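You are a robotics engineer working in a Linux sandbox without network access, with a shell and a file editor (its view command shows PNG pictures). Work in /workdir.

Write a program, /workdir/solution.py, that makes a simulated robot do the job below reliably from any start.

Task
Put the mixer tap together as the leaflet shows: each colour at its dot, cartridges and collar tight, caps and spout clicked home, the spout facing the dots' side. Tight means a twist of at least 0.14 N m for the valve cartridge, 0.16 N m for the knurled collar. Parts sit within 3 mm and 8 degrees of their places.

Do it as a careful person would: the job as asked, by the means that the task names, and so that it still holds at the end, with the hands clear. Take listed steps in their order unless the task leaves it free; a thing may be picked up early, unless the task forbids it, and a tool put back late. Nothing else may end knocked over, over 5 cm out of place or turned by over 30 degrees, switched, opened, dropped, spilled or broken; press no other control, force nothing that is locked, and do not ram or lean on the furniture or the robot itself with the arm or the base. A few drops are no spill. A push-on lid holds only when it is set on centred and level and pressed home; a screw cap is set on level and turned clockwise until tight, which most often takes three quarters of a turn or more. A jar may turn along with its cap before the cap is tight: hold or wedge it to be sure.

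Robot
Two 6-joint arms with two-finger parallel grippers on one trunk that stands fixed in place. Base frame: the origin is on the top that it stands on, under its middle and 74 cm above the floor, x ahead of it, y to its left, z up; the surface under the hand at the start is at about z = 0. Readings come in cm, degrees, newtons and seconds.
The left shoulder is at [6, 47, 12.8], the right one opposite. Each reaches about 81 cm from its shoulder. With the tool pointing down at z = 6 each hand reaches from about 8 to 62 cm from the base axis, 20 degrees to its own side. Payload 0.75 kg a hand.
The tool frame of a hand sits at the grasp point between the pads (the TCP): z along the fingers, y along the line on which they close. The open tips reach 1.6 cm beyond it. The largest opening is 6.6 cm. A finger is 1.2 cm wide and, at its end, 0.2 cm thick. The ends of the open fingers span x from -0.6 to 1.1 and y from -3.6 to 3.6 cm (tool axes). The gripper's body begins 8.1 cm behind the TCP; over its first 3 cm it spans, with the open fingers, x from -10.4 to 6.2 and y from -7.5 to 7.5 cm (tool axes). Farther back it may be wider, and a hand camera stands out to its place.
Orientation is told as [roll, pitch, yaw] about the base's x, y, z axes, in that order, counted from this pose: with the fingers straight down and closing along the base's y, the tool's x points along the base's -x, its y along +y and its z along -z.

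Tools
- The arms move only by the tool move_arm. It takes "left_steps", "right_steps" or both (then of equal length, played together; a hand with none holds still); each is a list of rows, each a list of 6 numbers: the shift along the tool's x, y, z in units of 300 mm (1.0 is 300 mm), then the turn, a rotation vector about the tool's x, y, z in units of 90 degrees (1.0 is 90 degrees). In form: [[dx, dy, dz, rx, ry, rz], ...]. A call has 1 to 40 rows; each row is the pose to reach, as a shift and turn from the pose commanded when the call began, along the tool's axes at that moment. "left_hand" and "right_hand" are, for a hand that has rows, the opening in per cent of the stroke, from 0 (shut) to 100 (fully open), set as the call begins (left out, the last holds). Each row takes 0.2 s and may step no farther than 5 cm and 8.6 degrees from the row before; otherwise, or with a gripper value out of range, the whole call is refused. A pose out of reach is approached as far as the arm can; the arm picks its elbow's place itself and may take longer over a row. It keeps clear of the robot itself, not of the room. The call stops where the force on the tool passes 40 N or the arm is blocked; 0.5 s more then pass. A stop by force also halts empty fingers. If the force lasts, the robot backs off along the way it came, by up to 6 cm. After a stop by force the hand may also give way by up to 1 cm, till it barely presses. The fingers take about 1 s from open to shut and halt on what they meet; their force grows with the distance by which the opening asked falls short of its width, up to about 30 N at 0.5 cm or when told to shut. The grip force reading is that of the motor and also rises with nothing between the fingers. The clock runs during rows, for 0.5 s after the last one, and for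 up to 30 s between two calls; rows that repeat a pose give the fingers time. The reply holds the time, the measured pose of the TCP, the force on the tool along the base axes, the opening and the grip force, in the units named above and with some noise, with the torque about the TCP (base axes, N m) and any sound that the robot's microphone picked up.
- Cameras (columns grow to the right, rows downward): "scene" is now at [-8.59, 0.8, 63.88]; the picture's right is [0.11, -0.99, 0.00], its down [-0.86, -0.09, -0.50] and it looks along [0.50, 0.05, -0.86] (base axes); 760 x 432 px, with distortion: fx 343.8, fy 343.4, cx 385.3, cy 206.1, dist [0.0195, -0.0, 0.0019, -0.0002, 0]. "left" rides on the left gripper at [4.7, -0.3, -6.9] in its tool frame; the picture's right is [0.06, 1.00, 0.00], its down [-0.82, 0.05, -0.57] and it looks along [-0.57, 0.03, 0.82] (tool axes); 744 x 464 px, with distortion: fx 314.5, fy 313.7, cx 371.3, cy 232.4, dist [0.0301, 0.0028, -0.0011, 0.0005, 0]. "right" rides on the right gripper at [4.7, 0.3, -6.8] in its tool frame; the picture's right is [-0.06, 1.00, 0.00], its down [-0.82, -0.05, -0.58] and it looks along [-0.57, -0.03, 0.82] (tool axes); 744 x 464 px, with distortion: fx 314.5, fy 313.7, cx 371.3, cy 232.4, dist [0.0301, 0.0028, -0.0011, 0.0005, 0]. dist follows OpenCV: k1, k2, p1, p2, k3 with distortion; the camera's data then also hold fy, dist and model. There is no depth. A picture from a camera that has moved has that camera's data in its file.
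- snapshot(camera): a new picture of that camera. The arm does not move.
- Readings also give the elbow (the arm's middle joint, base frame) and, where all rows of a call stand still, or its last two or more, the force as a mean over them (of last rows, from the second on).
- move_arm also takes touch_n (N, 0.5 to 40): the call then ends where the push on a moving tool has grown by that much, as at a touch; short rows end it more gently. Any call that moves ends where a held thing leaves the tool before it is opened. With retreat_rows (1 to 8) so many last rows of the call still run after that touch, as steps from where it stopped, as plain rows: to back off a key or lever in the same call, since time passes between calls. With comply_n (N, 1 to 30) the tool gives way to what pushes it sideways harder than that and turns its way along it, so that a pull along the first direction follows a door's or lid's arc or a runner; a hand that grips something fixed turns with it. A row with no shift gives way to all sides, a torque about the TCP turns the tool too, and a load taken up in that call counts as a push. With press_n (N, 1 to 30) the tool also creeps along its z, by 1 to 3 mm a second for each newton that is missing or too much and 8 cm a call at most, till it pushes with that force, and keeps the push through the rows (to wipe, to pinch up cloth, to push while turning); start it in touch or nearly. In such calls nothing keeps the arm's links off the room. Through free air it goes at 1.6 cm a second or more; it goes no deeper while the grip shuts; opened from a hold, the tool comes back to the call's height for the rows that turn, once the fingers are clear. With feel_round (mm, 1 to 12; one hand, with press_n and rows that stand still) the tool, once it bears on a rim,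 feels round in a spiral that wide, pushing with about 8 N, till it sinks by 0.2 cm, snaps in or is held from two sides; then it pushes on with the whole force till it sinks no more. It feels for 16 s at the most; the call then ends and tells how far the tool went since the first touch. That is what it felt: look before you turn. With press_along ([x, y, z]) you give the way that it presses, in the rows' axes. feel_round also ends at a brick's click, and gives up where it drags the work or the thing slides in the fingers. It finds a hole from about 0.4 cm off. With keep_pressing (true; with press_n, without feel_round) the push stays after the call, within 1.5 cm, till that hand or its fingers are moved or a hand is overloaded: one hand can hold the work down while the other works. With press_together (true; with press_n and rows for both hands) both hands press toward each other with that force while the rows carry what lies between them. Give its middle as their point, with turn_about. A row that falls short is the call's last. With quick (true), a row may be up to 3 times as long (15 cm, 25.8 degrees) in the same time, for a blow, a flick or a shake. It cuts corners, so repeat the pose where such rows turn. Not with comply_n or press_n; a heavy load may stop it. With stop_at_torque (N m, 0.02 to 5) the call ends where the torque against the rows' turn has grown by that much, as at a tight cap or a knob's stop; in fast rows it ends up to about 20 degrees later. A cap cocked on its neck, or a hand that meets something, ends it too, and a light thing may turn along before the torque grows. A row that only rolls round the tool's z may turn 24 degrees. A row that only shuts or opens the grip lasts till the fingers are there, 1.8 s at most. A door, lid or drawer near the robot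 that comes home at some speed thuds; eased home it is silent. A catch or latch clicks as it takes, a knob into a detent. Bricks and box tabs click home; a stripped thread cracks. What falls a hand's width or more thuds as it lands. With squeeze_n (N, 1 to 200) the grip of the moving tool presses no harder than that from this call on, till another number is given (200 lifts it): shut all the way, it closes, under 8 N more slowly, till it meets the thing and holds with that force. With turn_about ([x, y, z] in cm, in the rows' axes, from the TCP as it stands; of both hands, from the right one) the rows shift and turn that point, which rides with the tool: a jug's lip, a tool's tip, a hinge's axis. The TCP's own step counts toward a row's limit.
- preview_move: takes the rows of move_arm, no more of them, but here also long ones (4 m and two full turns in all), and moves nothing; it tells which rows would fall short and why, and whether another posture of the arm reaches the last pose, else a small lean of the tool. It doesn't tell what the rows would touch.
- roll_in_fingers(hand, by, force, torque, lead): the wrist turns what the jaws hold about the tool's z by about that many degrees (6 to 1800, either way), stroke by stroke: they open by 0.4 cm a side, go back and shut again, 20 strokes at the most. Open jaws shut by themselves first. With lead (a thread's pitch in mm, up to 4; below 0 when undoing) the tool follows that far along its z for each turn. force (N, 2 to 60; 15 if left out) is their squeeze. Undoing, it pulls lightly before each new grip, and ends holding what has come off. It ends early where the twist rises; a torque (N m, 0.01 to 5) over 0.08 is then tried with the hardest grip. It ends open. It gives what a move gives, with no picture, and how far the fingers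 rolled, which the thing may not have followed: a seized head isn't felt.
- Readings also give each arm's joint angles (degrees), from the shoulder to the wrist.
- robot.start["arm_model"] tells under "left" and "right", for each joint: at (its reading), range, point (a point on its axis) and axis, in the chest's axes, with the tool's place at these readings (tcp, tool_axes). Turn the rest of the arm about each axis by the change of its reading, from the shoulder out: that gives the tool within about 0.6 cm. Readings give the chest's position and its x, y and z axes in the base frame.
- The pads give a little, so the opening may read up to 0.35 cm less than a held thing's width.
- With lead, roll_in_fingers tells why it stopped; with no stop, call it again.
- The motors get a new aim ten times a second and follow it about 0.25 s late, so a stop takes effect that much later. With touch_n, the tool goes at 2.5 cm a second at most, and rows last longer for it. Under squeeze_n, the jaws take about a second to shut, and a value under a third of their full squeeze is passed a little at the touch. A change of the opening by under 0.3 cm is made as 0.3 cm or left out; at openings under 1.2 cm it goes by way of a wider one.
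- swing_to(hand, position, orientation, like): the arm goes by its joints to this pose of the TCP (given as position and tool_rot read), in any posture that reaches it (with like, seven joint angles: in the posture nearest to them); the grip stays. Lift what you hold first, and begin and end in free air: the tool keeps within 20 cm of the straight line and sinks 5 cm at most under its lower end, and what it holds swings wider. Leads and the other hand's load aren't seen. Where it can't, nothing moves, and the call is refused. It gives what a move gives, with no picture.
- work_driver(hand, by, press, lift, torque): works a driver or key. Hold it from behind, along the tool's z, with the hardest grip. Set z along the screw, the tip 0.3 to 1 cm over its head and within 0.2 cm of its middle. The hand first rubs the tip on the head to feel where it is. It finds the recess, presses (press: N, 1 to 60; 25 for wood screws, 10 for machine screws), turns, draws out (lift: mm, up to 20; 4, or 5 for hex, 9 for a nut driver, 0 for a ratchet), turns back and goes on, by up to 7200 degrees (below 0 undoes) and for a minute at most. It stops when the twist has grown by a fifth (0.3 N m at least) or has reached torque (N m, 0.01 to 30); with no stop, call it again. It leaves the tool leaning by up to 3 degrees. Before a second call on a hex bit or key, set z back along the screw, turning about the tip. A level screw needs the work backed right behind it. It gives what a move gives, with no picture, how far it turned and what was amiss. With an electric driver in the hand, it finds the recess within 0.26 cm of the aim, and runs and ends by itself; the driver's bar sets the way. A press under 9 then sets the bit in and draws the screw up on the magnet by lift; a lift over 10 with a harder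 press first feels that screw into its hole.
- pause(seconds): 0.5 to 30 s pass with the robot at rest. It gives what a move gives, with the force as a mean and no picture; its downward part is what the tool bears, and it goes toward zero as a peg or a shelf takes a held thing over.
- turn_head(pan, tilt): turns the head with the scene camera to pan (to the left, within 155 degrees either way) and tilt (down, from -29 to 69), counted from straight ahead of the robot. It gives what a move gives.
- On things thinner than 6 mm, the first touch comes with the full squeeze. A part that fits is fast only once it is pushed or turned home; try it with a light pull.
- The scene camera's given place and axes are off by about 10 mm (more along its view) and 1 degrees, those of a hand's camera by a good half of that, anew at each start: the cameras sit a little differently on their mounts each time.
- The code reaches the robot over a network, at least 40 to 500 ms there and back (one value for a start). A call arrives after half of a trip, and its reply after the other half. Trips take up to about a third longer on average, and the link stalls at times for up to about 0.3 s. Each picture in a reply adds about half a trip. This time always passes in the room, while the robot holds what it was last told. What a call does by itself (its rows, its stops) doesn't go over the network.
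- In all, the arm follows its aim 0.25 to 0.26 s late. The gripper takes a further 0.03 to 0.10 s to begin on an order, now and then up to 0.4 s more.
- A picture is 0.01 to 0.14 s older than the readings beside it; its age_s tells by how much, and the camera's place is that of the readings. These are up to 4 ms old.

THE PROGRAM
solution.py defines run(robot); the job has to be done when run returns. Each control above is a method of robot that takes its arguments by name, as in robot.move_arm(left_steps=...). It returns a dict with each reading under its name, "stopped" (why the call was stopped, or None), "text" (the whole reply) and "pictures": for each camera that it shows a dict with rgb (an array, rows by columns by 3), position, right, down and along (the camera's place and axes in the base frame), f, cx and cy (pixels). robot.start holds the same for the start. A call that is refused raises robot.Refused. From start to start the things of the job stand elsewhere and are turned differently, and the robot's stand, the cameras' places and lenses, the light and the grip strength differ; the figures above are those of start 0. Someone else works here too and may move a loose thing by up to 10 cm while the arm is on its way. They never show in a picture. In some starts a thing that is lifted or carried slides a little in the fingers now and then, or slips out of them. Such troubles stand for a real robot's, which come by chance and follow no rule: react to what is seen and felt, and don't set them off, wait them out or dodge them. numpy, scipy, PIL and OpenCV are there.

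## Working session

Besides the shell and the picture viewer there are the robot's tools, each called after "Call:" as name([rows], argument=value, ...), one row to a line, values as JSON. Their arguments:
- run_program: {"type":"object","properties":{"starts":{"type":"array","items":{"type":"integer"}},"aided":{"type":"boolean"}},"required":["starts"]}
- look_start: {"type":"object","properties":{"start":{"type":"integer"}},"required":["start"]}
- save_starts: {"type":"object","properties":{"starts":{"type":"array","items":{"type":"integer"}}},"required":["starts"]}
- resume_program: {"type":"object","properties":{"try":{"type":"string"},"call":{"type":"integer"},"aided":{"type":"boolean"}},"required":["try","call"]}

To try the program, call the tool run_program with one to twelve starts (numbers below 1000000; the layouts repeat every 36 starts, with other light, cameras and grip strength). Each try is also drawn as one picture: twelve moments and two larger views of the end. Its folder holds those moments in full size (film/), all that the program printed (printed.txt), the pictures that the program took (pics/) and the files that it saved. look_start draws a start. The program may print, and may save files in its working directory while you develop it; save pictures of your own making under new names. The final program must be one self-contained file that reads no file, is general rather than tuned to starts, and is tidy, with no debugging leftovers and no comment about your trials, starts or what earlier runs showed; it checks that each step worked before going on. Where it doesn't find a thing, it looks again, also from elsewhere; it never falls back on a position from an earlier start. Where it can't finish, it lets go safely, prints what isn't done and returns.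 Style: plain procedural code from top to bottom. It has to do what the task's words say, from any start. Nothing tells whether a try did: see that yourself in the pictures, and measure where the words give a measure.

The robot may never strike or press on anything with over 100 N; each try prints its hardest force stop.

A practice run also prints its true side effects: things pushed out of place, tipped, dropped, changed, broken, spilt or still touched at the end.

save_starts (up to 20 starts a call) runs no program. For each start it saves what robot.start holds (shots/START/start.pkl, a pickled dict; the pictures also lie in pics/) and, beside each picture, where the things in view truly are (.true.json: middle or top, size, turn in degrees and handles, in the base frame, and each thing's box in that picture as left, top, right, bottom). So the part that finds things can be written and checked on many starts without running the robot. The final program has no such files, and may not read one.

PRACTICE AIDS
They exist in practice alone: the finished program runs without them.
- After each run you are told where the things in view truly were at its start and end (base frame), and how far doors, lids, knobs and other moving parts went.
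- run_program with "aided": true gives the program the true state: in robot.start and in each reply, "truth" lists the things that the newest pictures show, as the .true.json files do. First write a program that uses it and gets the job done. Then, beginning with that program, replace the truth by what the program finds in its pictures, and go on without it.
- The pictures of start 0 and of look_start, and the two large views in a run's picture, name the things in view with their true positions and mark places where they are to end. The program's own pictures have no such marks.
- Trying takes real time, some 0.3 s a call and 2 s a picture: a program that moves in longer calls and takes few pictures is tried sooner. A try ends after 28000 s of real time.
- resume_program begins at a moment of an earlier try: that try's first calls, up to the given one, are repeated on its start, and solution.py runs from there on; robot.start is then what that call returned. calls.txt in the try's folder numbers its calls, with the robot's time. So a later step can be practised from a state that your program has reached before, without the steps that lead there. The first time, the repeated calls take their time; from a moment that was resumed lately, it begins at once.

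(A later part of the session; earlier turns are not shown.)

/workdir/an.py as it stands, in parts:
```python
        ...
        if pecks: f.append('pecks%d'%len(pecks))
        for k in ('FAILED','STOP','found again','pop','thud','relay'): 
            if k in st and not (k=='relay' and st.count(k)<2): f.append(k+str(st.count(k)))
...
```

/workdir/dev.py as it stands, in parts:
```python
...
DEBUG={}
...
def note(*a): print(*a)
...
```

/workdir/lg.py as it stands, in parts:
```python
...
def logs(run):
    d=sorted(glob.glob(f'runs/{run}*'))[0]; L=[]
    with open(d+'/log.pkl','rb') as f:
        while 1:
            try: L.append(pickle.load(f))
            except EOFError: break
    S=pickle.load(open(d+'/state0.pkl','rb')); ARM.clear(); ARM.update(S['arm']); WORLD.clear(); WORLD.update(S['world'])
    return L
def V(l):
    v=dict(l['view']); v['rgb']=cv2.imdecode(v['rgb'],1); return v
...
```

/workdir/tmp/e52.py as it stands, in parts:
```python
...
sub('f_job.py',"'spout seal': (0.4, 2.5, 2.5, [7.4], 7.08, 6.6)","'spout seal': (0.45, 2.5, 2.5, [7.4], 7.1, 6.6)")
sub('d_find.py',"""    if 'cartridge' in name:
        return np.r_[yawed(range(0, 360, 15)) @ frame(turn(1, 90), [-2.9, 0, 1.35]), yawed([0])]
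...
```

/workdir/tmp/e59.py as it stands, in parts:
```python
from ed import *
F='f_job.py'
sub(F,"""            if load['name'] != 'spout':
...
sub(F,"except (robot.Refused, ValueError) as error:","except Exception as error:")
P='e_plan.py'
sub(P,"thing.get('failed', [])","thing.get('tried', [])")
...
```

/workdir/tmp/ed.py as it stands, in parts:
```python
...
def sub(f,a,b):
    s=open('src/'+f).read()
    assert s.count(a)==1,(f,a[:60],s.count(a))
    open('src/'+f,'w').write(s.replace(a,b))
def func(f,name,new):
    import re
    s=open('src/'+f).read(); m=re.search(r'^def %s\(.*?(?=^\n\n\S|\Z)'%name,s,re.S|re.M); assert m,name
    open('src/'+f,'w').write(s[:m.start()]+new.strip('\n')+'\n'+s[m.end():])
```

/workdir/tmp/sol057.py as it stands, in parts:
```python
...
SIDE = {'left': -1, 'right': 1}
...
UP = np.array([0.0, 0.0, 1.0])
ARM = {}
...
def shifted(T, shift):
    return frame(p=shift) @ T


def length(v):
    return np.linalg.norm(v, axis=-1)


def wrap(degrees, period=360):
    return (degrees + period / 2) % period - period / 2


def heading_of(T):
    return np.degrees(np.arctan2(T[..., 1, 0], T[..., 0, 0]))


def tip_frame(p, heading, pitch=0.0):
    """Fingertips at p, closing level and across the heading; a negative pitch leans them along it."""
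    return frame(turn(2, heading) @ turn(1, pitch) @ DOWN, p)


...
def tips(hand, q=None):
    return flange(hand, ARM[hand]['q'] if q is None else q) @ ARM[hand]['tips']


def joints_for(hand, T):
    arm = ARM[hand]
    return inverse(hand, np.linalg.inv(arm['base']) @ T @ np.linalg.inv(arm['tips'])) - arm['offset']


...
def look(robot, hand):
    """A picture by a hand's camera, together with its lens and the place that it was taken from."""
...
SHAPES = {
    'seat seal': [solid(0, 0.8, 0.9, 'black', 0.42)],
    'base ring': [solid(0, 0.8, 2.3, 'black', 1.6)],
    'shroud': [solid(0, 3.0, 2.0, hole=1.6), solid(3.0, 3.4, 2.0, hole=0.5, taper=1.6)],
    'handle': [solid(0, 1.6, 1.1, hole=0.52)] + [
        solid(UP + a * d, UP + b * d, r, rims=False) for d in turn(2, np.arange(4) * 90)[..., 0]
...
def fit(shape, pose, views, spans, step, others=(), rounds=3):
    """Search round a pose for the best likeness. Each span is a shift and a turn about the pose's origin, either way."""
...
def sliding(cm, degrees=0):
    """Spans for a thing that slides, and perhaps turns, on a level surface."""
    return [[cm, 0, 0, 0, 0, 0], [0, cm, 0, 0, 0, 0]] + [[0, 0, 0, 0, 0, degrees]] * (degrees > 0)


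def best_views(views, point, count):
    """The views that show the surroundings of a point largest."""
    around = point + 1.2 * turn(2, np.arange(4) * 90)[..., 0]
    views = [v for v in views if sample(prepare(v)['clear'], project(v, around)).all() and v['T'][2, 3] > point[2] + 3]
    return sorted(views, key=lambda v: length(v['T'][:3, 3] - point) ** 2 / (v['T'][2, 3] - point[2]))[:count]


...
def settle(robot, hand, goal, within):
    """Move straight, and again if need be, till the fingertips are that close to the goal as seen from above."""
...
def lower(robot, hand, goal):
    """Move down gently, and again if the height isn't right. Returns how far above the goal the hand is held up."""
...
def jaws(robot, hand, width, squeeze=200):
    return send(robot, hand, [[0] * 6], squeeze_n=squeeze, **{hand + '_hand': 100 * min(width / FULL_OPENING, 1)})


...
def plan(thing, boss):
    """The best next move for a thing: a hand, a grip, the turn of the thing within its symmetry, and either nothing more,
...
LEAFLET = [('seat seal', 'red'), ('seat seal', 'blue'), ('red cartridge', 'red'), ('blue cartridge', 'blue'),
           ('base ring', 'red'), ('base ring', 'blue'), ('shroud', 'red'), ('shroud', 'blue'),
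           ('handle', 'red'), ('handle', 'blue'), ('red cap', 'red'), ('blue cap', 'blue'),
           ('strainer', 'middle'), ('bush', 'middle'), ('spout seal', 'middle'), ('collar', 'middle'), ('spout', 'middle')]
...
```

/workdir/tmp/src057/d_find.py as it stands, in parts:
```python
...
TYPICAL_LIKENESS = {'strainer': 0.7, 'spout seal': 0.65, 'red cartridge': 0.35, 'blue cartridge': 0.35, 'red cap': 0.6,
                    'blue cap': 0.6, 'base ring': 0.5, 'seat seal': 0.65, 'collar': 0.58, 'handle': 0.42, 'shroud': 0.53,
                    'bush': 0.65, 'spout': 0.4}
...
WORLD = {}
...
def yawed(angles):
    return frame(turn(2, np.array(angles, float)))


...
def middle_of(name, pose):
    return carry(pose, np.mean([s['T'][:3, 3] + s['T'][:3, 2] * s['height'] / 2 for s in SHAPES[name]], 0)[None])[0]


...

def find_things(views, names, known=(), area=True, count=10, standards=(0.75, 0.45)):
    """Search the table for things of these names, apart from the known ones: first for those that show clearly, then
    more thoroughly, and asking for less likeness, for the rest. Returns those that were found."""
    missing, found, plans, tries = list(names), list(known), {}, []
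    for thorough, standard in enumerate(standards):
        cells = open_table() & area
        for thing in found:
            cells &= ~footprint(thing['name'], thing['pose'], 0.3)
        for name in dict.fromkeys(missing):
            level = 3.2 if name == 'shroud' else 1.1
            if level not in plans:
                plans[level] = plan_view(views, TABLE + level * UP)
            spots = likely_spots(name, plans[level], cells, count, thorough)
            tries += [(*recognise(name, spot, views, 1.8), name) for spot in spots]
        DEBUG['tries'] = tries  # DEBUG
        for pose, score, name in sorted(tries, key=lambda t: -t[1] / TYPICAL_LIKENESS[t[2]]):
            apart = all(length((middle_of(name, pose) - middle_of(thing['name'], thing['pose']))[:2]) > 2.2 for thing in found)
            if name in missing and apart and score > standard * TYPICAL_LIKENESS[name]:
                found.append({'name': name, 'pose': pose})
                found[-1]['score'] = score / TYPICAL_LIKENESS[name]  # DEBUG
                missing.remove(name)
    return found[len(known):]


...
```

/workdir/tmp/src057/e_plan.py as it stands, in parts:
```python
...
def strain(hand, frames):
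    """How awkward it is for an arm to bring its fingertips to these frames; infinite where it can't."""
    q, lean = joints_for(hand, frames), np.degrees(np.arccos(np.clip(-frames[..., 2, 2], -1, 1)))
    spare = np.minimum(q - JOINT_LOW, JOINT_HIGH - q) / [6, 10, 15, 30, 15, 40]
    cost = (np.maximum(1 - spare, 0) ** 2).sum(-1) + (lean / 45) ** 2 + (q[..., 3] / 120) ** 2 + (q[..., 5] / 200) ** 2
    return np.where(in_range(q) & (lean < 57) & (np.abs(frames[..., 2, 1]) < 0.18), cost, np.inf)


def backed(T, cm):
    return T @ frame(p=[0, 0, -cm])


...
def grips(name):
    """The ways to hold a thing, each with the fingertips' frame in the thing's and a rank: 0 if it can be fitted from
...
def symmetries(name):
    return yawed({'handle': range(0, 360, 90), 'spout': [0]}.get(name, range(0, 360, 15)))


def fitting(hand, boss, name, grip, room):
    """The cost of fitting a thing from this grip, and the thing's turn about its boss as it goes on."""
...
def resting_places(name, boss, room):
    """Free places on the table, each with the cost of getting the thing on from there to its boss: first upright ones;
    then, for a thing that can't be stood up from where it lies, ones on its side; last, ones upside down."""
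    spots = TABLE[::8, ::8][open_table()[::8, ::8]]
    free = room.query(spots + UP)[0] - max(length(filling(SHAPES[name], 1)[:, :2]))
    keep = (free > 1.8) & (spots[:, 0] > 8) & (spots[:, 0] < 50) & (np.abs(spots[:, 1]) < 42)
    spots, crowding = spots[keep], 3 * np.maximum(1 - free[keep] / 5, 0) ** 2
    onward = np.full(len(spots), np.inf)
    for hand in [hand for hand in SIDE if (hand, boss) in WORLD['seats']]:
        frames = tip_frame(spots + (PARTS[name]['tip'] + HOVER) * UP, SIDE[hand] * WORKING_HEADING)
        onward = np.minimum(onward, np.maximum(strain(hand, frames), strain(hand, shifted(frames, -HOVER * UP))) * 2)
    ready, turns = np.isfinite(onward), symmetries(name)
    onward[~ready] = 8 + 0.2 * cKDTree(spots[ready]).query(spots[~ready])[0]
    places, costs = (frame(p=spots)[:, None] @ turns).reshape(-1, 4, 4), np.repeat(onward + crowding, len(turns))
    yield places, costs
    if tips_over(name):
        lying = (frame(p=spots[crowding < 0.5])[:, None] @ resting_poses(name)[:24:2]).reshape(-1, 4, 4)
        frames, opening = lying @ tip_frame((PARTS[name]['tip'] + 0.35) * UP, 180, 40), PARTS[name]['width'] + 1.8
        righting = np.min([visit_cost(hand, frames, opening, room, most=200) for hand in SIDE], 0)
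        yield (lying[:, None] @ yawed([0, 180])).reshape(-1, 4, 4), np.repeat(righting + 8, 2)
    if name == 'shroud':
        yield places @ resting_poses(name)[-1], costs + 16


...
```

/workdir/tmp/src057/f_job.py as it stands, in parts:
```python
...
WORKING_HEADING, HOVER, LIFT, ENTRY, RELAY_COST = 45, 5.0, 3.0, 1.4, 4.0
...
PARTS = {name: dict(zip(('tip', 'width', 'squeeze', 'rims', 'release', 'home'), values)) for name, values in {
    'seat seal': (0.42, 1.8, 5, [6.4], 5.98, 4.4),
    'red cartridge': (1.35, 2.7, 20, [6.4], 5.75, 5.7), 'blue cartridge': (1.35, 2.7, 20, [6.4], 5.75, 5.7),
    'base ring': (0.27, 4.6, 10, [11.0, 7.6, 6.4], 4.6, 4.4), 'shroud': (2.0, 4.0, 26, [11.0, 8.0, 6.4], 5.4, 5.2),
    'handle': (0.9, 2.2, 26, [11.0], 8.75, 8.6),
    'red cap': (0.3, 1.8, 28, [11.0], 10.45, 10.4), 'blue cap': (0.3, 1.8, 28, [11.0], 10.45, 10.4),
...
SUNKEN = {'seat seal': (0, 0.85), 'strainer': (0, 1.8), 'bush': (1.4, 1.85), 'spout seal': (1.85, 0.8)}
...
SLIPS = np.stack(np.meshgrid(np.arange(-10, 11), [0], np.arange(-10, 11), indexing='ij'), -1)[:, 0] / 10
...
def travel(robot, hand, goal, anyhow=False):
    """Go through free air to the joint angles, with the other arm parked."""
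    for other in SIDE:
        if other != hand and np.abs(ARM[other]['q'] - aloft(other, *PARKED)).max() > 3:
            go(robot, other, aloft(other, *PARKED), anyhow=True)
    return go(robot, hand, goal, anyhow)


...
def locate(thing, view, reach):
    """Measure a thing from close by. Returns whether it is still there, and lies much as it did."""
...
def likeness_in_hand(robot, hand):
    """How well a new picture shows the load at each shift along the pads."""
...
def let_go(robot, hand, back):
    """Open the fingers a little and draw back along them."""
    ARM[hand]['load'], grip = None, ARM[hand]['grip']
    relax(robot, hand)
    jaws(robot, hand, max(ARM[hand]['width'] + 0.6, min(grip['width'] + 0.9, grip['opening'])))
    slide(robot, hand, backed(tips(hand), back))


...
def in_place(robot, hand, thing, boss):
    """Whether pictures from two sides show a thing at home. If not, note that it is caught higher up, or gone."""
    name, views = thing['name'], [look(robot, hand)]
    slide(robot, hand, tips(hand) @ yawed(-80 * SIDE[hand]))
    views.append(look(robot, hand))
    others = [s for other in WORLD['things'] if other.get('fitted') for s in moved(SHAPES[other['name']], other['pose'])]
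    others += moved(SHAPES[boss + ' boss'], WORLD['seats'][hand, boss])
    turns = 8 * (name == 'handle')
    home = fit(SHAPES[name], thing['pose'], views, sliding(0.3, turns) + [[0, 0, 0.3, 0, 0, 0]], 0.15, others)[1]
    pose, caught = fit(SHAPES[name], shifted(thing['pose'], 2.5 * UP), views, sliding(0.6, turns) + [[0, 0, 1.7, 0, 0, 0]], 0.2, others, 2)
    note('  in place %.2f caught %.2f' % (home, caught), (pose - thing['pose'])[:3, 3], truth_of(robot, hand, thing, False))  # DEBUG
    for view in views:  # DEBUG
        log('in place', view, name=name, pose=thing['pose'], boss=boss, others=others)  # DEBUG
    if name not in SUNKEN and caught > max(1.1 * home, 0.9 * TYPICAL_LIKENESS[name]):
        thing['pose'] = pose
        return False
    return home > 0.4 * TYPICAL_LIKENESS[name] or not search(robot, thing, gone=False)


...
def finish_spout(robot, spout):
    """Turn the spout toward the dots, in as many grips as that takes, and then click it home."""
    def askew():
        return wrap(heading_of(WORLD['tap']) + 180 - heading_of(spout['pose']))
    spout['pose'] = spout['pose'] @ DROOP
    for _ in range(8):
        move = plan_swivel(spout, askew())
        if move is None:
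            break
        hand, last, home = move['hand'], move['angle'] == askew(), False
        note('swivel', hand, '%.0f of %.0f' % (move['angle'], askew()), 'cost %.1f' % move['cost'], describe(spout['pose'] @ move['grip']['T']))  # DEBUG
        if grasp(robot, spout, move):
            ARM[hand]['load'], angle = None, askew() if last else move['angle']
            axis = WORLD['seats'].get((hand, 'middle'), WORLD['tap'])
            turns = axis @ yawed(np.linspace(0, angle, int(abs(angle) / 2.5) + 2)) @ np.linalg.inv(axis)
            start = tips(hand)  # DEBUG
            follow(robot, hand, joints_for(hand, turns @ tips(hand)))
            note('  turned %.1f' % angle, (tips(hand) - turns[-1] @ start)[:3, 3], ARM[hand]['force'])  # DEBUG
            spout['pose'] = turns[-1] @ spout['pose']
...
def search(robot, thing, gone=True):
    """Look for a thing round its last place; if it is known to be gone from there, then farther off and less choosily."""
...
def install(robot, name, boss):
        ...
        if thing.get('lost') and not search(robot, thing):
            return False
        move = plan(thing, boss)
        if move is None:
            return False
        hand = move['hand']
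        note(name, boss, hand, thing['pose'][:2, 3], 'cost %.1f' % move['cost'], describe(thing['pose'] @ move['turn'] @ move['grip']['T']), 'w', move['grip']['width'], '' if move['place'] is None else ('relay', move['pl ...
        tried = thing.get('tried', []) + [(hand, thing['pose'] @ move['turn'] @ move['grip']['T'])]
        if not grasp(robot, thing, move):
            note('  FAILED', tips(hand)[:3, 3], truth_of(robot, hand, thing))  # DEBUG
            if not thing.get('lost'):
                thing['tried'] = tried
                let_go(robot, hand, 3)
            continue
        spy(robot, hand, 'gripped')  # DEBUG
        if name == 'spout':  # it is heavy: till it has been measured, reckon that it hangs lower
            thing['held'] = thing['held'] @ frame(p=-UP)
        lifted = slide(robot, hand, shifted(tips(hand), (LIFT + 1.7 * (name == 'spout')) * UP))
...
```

```bash
cd /workdir && cat > tmp/e60.py <<'EOF'
from ed import *
# 1. ordering of finds
sub('d_find.py', '''def find_things(views''', '''def credit(views, pose, score, name):
    """How far a find is to be trusted. Chance edges more easily suit few views, or the plain outline of a fallen shroud."""
    count, fallen = len(best_views(views, middle_of(name, pose) * [1, 1, 0], 4)), name == 'shroud' and pose[2, 2] < 0.7
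    return score / TYPICAL_LIKENESS[name] * count / (count + 1) * (0.75 if fallen else 1)


def find_things(views''')
sub('d_find.py', "sorted(tries, key=lambda t: -t[1] / TYPICAL_LIKENESS[t[2]])", "sorted(tries, key=lambda t: -credit(views, *t))")
sub('f_job.py', '''        if move is None:
            return False
        hand = move['hand']
        note(name''', '''        if move is None and thing.get('sought'):
            return False
        if move is None:
            thing['lost'] = True
            continue
        hand = move['hand']
        note(name''')
# 2b. elbow
sub('e_plan.py', '''    cost = (np.maximum(1 - spare, 0) ** 2).sum(-1) + (lean / 45) ** 2 + (q[..., 3] / 120) ** 2 + (q[..., 5] / 200) ** 2
''', '''    cost = (np.maximum(1 - spare, 0) ** 2).sum(-1) + (lean / 45) ** 2 + (q[..., 3] / 120) ** 2 + (q[..., 5] / 200) ** 2
    cost += np.maximum(5 - q[..., 2] / 12, 0) ** 2  # a stretched arm is unsteady
''')
sub('e_plan.py', '''    onward = np.full(len(spots), np.inf)
    for hand in [hand for hand in SIDE if (hand, boss) in WORLD['seats']]:
        frames = tip_frame(spots + (PARTS[name]['tip'] + HOVER) * UP, SIDE[hand] * WORKING_HEADING)
        onward = np.minimum(onward, np.maximum(strain(hand, frames), strain(hand, shifted(frames, -HOVER * UP))) * 2)
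    ready, turns = np.isfinite(onward), symmetries(name)
    onward[~ready] = 8 + 0.2 * cKDTree(spots[ready]).query(spots[~ready])[0]
''', '''    onward, plain = np.full(len(spots), np.inf), min(grips(name), key=lambda grip: (grip['rank'], grip['cost']))
    for hand in SIDE:
        frames = tip_frame(spots + (PARTS[name]['tip'] + HOVER) * UP, SIDE[hand] * WORKING_HEADING)
        taking = np.maximum(strain(hand, frames), strain(hand, shifted(frames, -HOVER * UP)))
        onward = np.minimum(onward, 2 * taking + fitting(hand, boss, name, plain, room)[0])
    ready, turns = np.isfinite(onward), symmetries(name)
    onward[~ready] = onward.min() + 8 + 0.2 * cKDTree(spots[ready]).query(spots[~ready])[0]
''')
# 2a and 3
func('f_job.py', 'grasp', '''
def ranged(thing, views):
    """The pose of a thing to go for. Seen at a flat angle, a slight error in the table's height makes a large one in the
    range, so for the smallest parts that is then taken from two views."""
    name, pose = thing['name'], thing['pose']
    sight = middle_of(name, pose) - views[-1]['T'][:3, 3]
    sight /= length(sight)
    if len(views) < 2 or sight[2] < -0.62 or name not in SUNKEN and 'cap' not in name:
        return pose
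    across = np.cross(sight, UP) / length(sight[:2])
    spans = np.c_[[1.4 * sight, 0.12 * across, 0.12 * np.cross(sight, across)], np.zeros((3, 3))]
    note('  ranged', (fit(SHAPES[name], pose, views, spans, 0.12)[0] - pose)[:3, 3])  # DEBUG
    return fit(SHAPES[name], pose, views, spans, 0.12)[0]


def close_on(robot, hand, thing):
    """Come in to a thing, measuring it on the way, and shut the fingers. Returns whether they hold it."""
    grip, views = ARM[hand]['grip'], []
    for reach, back in ((1.5, 2.2), (0.4, 0.7)):
        views.append(look(robot, hand))
        if not locate(thing, views[-1], reach):
            return False
        pose = ranged(thing, views)
        if not settle(robot, hand, backed(pose @ grip['T'], back), 0.1 * back + 0.03):
            return False
    if abs(lower(robot, hand, pose @ grip['T'])) > 0.22:
        return False
    note('  at', (np.linalg.inv(pose @ grip['T']) @ tips(hand))[:3, 3])  # DEBUG
    jaws(robot, hand, 0, PARTS[thing['name']]['squeeze'])
    note('  shut', ARM[hand]['width'], (np.linalg.inv(pose @ grip['T']) @ tips(hand))[:3, 3], 'elbow %.0f' % ARM[hand]['q'][2])  # DEBUG
    if not -0.5 - 0.9 * (thing['name'] == 'spout seal') < ARM[hand]['width'] - grip['width'] < 0.3:
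        return False
    held = np.linalg.inv(tips(hand)) @ pose
    held[1, 3] -= (held @ grip['T'])[1, 3]
    thing.update(held=held, gripped=held, width=ARM[hand]['width'], tried=[], sought=False)
    ARM[hand]['load'] = thing
    thing['first look'] = likeness_in_hand(robot, hand)
    return True


def held_squarely(hand):
    """Whether the fingers have shut at the right depth, and the load looks as if it sat where it should between them."""
    arm, load = ARM[hand], ARM[hand]['load']
    sight = arm['tips'][:3, 3] - arm['mount'][:3, 3] + middle_of(load['name'], load['held'])
    near = (length(np.cross(SLIPS, sight)) < 0.2 * length(sight)) & (length(SLIPS) < 0.6)
    note('  square %.2f %.2f' % ((load['held'] @ arm['grip']['T'])[2, 3], load['first look'][near].max()))  # DEBUG
    return abs((load['held'] @ arm['grip']['T'])[2, 3]) < 0.22 and load['first look'][near].max() > 0.5


def grasp(robot, thing, move):
    """Go to a thing and take hold of it, afresh if it doesn't sit squarely. Returns whether it is held."""
    hand, grip = move['hand'], move['grip']
    thing['pose'], ARM[hand]['grip'] = thing['pose'] @ move['turn'], grip
    jaws(robot, hand, grip['opening'])
    if not travel(robot, hand, joints_for(hand, backed(thing['pose'] @ grip['T'], HOVER))):
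        return False
    for attempts_left in (2, 1, 0):
        if not close_on(robot, hand, thing):
            return False
        if not attempts_left or thing['name'] == 'spout' or grip['rank'] == 2 or held_squarely(hand):
            return True
        note('  REGRIP')  # DEBUG
        let_go(robot, hand, HOVER)
        jaws(robot, hand, grip['opening'])
''')
# 4
sub('f_job.py', '''    turns = 8 * (name == 'handle')
    home = fit(SHAPES[name], thing['pose'], views, sliding(0.3, turns) + [[0, 0, 0.3, 0, 0, 0]], 0.15, others)[1]
    pose, caught = fit(SHAPES[name], shifted(thing['pose'], 2.5 * UP), views, sliding(0.6, turns) + [[0, 0, 1.7, 0, 0, 0]], 0.2, others, 2)
''', '''    turns = 45 * (name == 'handle')
    seen, home = fit(SHAPES[name], thing['pose'], views, sliding(0.3, turns) + [[0, 0, 0.3, 0, 0, 0]], 0.15, others)
    pose, caught = fit(SHAPES[name], shifted(thing['pose'], 2.5 * UP), views, sliding(0.6, turns) + [[0, 0, 1.7, 0, 0, 0]], 0.2, others, 2)
''')
sub('f_job.py', '''    return home > 0.4 * TYPICAL_LIKENESS[name] or not search(robot, thing, gone=False)
''', '''    if home < 0.4 * TYPICAL_LIKENESS[name]:
        return not search(robot, thing, gone=False)
    askew = wrap(heading_of(seen) - heading_of(thing['pose']), 90)
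    note('  askew %.1f' % askew)  # DEBUG
    thing['pose'] = thing['pose'] @ yawed(askew)
    return abs(askew) < 6
''')
sub('f_job.py', '''"""Whether pictures from two sides show a thing at home. If not, note that it is caught higher up, or gone."""''',
 '''"""Whether pictures from two sides show a thing at home. If not, note that it is caught higher up, askew or gone."""''')
sub('f_job.py', '''        if not grasp(robot, thing, move):
            note('  FAILED', ''', '''        if not grasp(robot, thing, move):
            note('  FAILED', ''')
EOF
PYTHONPATH=tmp python3 tmp/e60.py && sh build.sh && cat dev.py | head -40; sed -i "s/'FAILED','STOP'/'FAILED','REGRIP','ranged','STOP'/" an.py
```

```text
import pickle,sys,time,glob
for f in sorted(glob.glob('/workdir/src/[a-y]_*.py')): exec(compile(open(f).read(),f,'exec'))
from tools_mont import mont
np.set_printoptions(precision=2,suppress=True,linewidth=220)
DEBUG={}
def setup(start):
    for h in SIDE:
        T=read_tool(h,start); M=np.linalg.inv(T)@stated_pose(start['pictures'][h])
        ARM[h]={'base':np.eye(4),'offset':np.zeros(6),'tips':frame(p=[.38,0,1.6]),'stated mount':M,'mount':M,'width':6.6}
def load(s,tags='p'):
    D=pickle.load(open(f'runs/025_start{s}/log.pkl','rb')); setup(D['start'])
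    return D,[view_of(l['cam'],l['pic']) for l in D['log'] if l['tag'] in tags]
NAMES=['seat seal','base ring','shroud','handle']*2+['strainer','bush','spout seal','red cartridge','red cap','blue cartridge','blue cap','collar']
def true_pose(n,t):
    c=np.array(t['centre'])
    if 'cart' in n and t['tilt']>45: return frame(turn(2,t['yaw'])@turn(1,90),np.r_[c[:2],1.35]-2.9*turn(2,t['yaw'])[:,0])
    return frame(turn(2,t['yaw']),[c[0],c[1],0])
def draw(view,shape,pose,others=(),size=None,zoom=200,col=(0,255,0),txt=''):
    e,sk,_=outline(moved(shape,pose),view['T'][:3,3],.15,others); px=project(view,e[:,0]); c=(px.min(0)+px.max(0))/2; h=size or np.ptp(px,axis=0).max()*.62+3; k=zoom/2/h
    im=cv2.warpAffine(view['rgb'][:,:,::-1],np.array([[k,0,zoom/2-k*c[0]],[0,k,zoom/2-k*c[1]]]),(zoom,zoom),flags=cv2.INTER_CUBIC)
    for p in (px-c)*k+zoom/2: cv2.circle(im,(int(p[0]*16),int(p[1]*16)),10,col,-1,cv2.LINE_AA,4)
    cv2.putText(im,txt,(2,12),0,.4,(0,255,255)); return im
def seeing(views,p,n=6):
    V=[v for v in views if sample(prepare(v)['clear'],project(v,p+np.array([[1.5,0,0],[-1.5,0,0],[0,1.5,0],[0,-1.5,0]]))).all()]
    return sorted(V,key=lambda v:length(v['T'][:3,3]-p)**2/(v['T'][2,3]-p[2]))[:n]
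XY=[[1,0,0,0,0,0],[0,1,0,0,0,0]]
def note(*a): print(*a)
def load31(s):
    D=pickle.load(open(f'runs/031_start{s}/survey.pkl','rb')); ARM.clear(); ARM.update(D['arm'])
    for v in D['views']: v['rgb']=cv2.imdecode(v['rgb'],1); v['hand']=v['camera']
    return D['views'],D['truth']
S31=[1,2,3,4,5,6,7,8,9,15]
def pack(V): return [dict({k:x for k,x in v.items() if k not in('edges','colours','clear')},rgb=cv2.imencode('.png',v['rgb'])[1]) for v in V]
def unpack(V): return [dict(v,rgb=cv2.imdecode(v['rgb'],1)) for v in V]
def loadk(s,tag='k'):
    D=pickle.load(open(f'tmp/{tag}{s}.pkl','rb')); ARM.clear(); ARM.update(D['arm']); D['views']=unpack(D['views']); return D

def armstate(): return {h:{k:x for k,x in ARM[h].items() if k!='finger misfit'} for h in ARM}
def refingers(V):
    for h in SIDE:
```

```bash
cd /workdir && cat > t49.py <<'EOF'
from lg import *
from multiprocessing import Pool
def describe(T): return 'head %.0f pitch %.0f' % (np.degrees(np.arctan2(-T[0, 1], T[1, 1])), np.degrees(np.arctan2(T[2, 0], -T[2, 2])))
def job(d):
    out=[]; old=open(d+'/notes.txt').read().split('== step')
    for k,(name,boss) in enumerate(LEAFLET):
        f=d+'/state%d.pkl'%k
        if not os.path.exists(f): break
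        S=pickle.load(open(f,'rb')); ARM.clear(); ARM.update(S['arm']); WORLD.clear(); WORLD.update(S['world'])
        if k==0: out.append(d+' seats '+' '.join('%s-%s %.0f'%(h[0],b,joints_for(h,WORLD['seats'][h,b]@tip_frame(7*UP,SIDE[h]*45))[2]) for h,b in WORLD['seats']))
        loose=[t for t in WORLD['things'] if t['name']==name and not t.get('fitted')]
        thing=max(loose,key=lambda t:(np.linalg.inv(WORLD['tap'])@t['pose'])[1,3]*WORLD['bosses'][boss]); s=''
        was=[l for l in old[k+1].splitlines() if l.startswith(name)]
        seq=[]
        for i in range(6):
            m=plan(thing,boss)
            if m is None: seq.append('None'); break
            T=thing['pose']@m['turn']@m['grip']['T']
            seq.append('%s c%.1f e%.0f r%d %s'%(m['hand'][0],m['cost'],joints_for(m['hand'],T)[2],m['grip']['rank'],describe(T).split('pitch')[1]))
            if m['place'] is None: break
            thing['pose']=m['place']
        oh=''.join(l[len(name):].split()[1][0] for l in was); nh=''.join(x[0] for x in seq)
        if oh!=nh or min(float(x.split()[2][1:]) for x in seq if x!='None')<52 or len(seq)>2: out.append('  %d %s old %s | %s'%(k,name,oh,' > '.join(seq)))
    return '\n'.join(out)
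import os
if __name__=='__main__':
    for o in Pool(2).map(job,[d for p in sys.argv[1:] for d in sorted(glob.glob('runs/'+p+'*'))],1): print(o)
EOF
time python3 t49.py 057_start12
```

```text
runs/057_start125 seats l-red 102 l-middle 85 l-blue 63 r-blue 55
  0 seat seal old ll | l c0.0 e133 r0  0
  2 red cartridge old lll | l c14.1 e106 r1  5 > l c6.6 e85 r1  -50 > l c0.0 e133 r0  0
  3 blue cartridge old llr | l c14.0 e140 r1  0 > l c6.7 e100 r1  -50 > l c0.0 e150 r0  0
runs/057_start126 seats l-red 83 l-middle 61 r-blue 66
  2 red cartridge old lrl | l c14.8 e87 r1  -30 > r c6.9 e64 r1  -50 > l c0.0 e108 r0  0
  3 blue cartridge old lrr | l c9.1 e67 r1  -45 > r c0.0 e116 r0  0
  9 handle old rrr | r c5.5 e142 r1  20 > r c0.1 e148 r0  0
runs/057_start127 seats l-red 84 l-middle 62 r-blue 65
  1 seat seal old rrr | l c4.6 e60 r1  -20 > r c0.0 e104 r0  0
  2 red cartridge old lll | l c9.8 e102 r1  -45 > l c0.0 e140 r0  0
  3 blue cartridge old llr | l c17.8 e114 r1  10 > l c6.9 e120 r1  35 > r c0.0 e130 r0  0
  6 shroud old  | None
runs/057_start128 seats l-red 94 l-middle 77 l-blue 52 r-blue 45
  1 seat seal old rrr | l c8.1 e57 r1  -45 > l c0.4 e123 r0  -10
  2 red cartridge old lrl | l c16.4 e92 r2  -5 > r c6.9 e67 r1  -50 > l c0.0 e108 r0  0
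  3 blue cartridge old lr | l c10.7 e118 r1  -50 > l c0.9 e147 r0  -10
  5 base ring old rr | r c0.6 e117 r0  -10
runs/057_start129 seats l-red 117 l-middle 108 l-blue 94
real	1m1.557s
user	1m48.385s
sys	0m1.209s
```

```bash
cd /workdir && time python3 t44.py 057_start127 057_start13 | cut -c1-200; cat > t50.py <<'EOF'
from lg import *
from multiprocessing import Pool
def job(d):
    L=logs(d[5:]); H=[]
    for a,b in zip(L,L[1:]):
        if a['tag']==b['tag']=='in place' and a['name']=='handle':
            vs=[V(a),V(b)]; t=time.time()
            p,sc=fit(SHAPES['handle'],a['pose'],vs,sliding(.3,45)+[[0,0,.3,0,0,0]],.15,a['others'])
            p2,c=fit(SHAPES['handle'],shifted(a['pose'],2.5*UP),vs,sliding(.6,45)+[[0,0,1.7,0,0,0]],.2,a['others'],2)
            H.append((wrap(heading_of(p)-heading_of(a['pose']),90),sc,c,time.time()-t))
    return H
if __name__=='__main__':
    print(np.array(sum(Pool(2).map(job,sorted(glob.glob('runs/057*'))),[])).T)
EOF
python3 t50.py
```

```text
057_start127 n17 low seat seal 0.98 minviews 5| shroud 1.13 t90 [ 8. 61.] v1 | shroud 0.66 t90 [35. 15.] v9
057_start130 n17 low handle 0.93 minviews 5| spout 0.78 t2 [ 44. -14.] v9 | shroud 0.68 t90 [10. 62.] v2
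057_start131 n17 low bush 1.00 minviews 5| collar 0.51 t0 [34. 26.] v9 | shroud 0.50 t90 [43. 19.] v9
057_start132 n17 low seat seal 0.83 minviews 3| shroud 0.69 t90 [35. 15.] v9 | shroud 0.68 t90 [35. 15.] v9
057_start133 n17 low base ring 0.73 minviews 4| spout 0.63 t2 [26.  5.] v9 | blue cap 0.56 t0 [26. -9.] v8
057_start134 n17 low seat seal 0.75 minviews 4| shroud 0.54 t90 [ 40. -13.] v9 | shroud 0.54 t90 [ 40. -13.] v9
057_start135 n16 low shroud 0.91 minviews 4| blue cap 0.53 t0 [26. -9.] v7 | shroud 0.52 t90 [26. 10.] v9
057_start136 n17 low seat seal 0.61 minviews 3| shroud 0.69 t179 [24. 46.] v5 | shroud 0.62 t179 [24. 46.] v5
[[ -1.2    0.    -0.96   0.    -0.48   0.     1.2    0.     0.36   0.    -0.48  -0.72   0.     0.    -1.8    0.    -0.48 -16.92   0.72   0.48]
 [  0.42   0.44   0.38   0.46   0.41   0.4    0.51   0.4    0.45   0.41   0.49   0.44   0.37   0.41   0.44   0.36   0.33   0.48   0.44   0.46]
 [  0.22   0.22   0.26   0.33   0.22   0.21   0.24   0.28   0.28   0.31   0.26   0.26   0.26   0.23   0.26   0.15   0.25   0.33   0.25   0.22]
 [  1.22   1.08   1.22   1.08   1.24   1.12   1.2    1.09   1.17   1.18   1.23   1.07   1.21   1.12   1.34   1.06   1.13   1.02   1.1    1.08]]
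real	3m52.665s
user	7m27.667s
sys	0m4.627s
```

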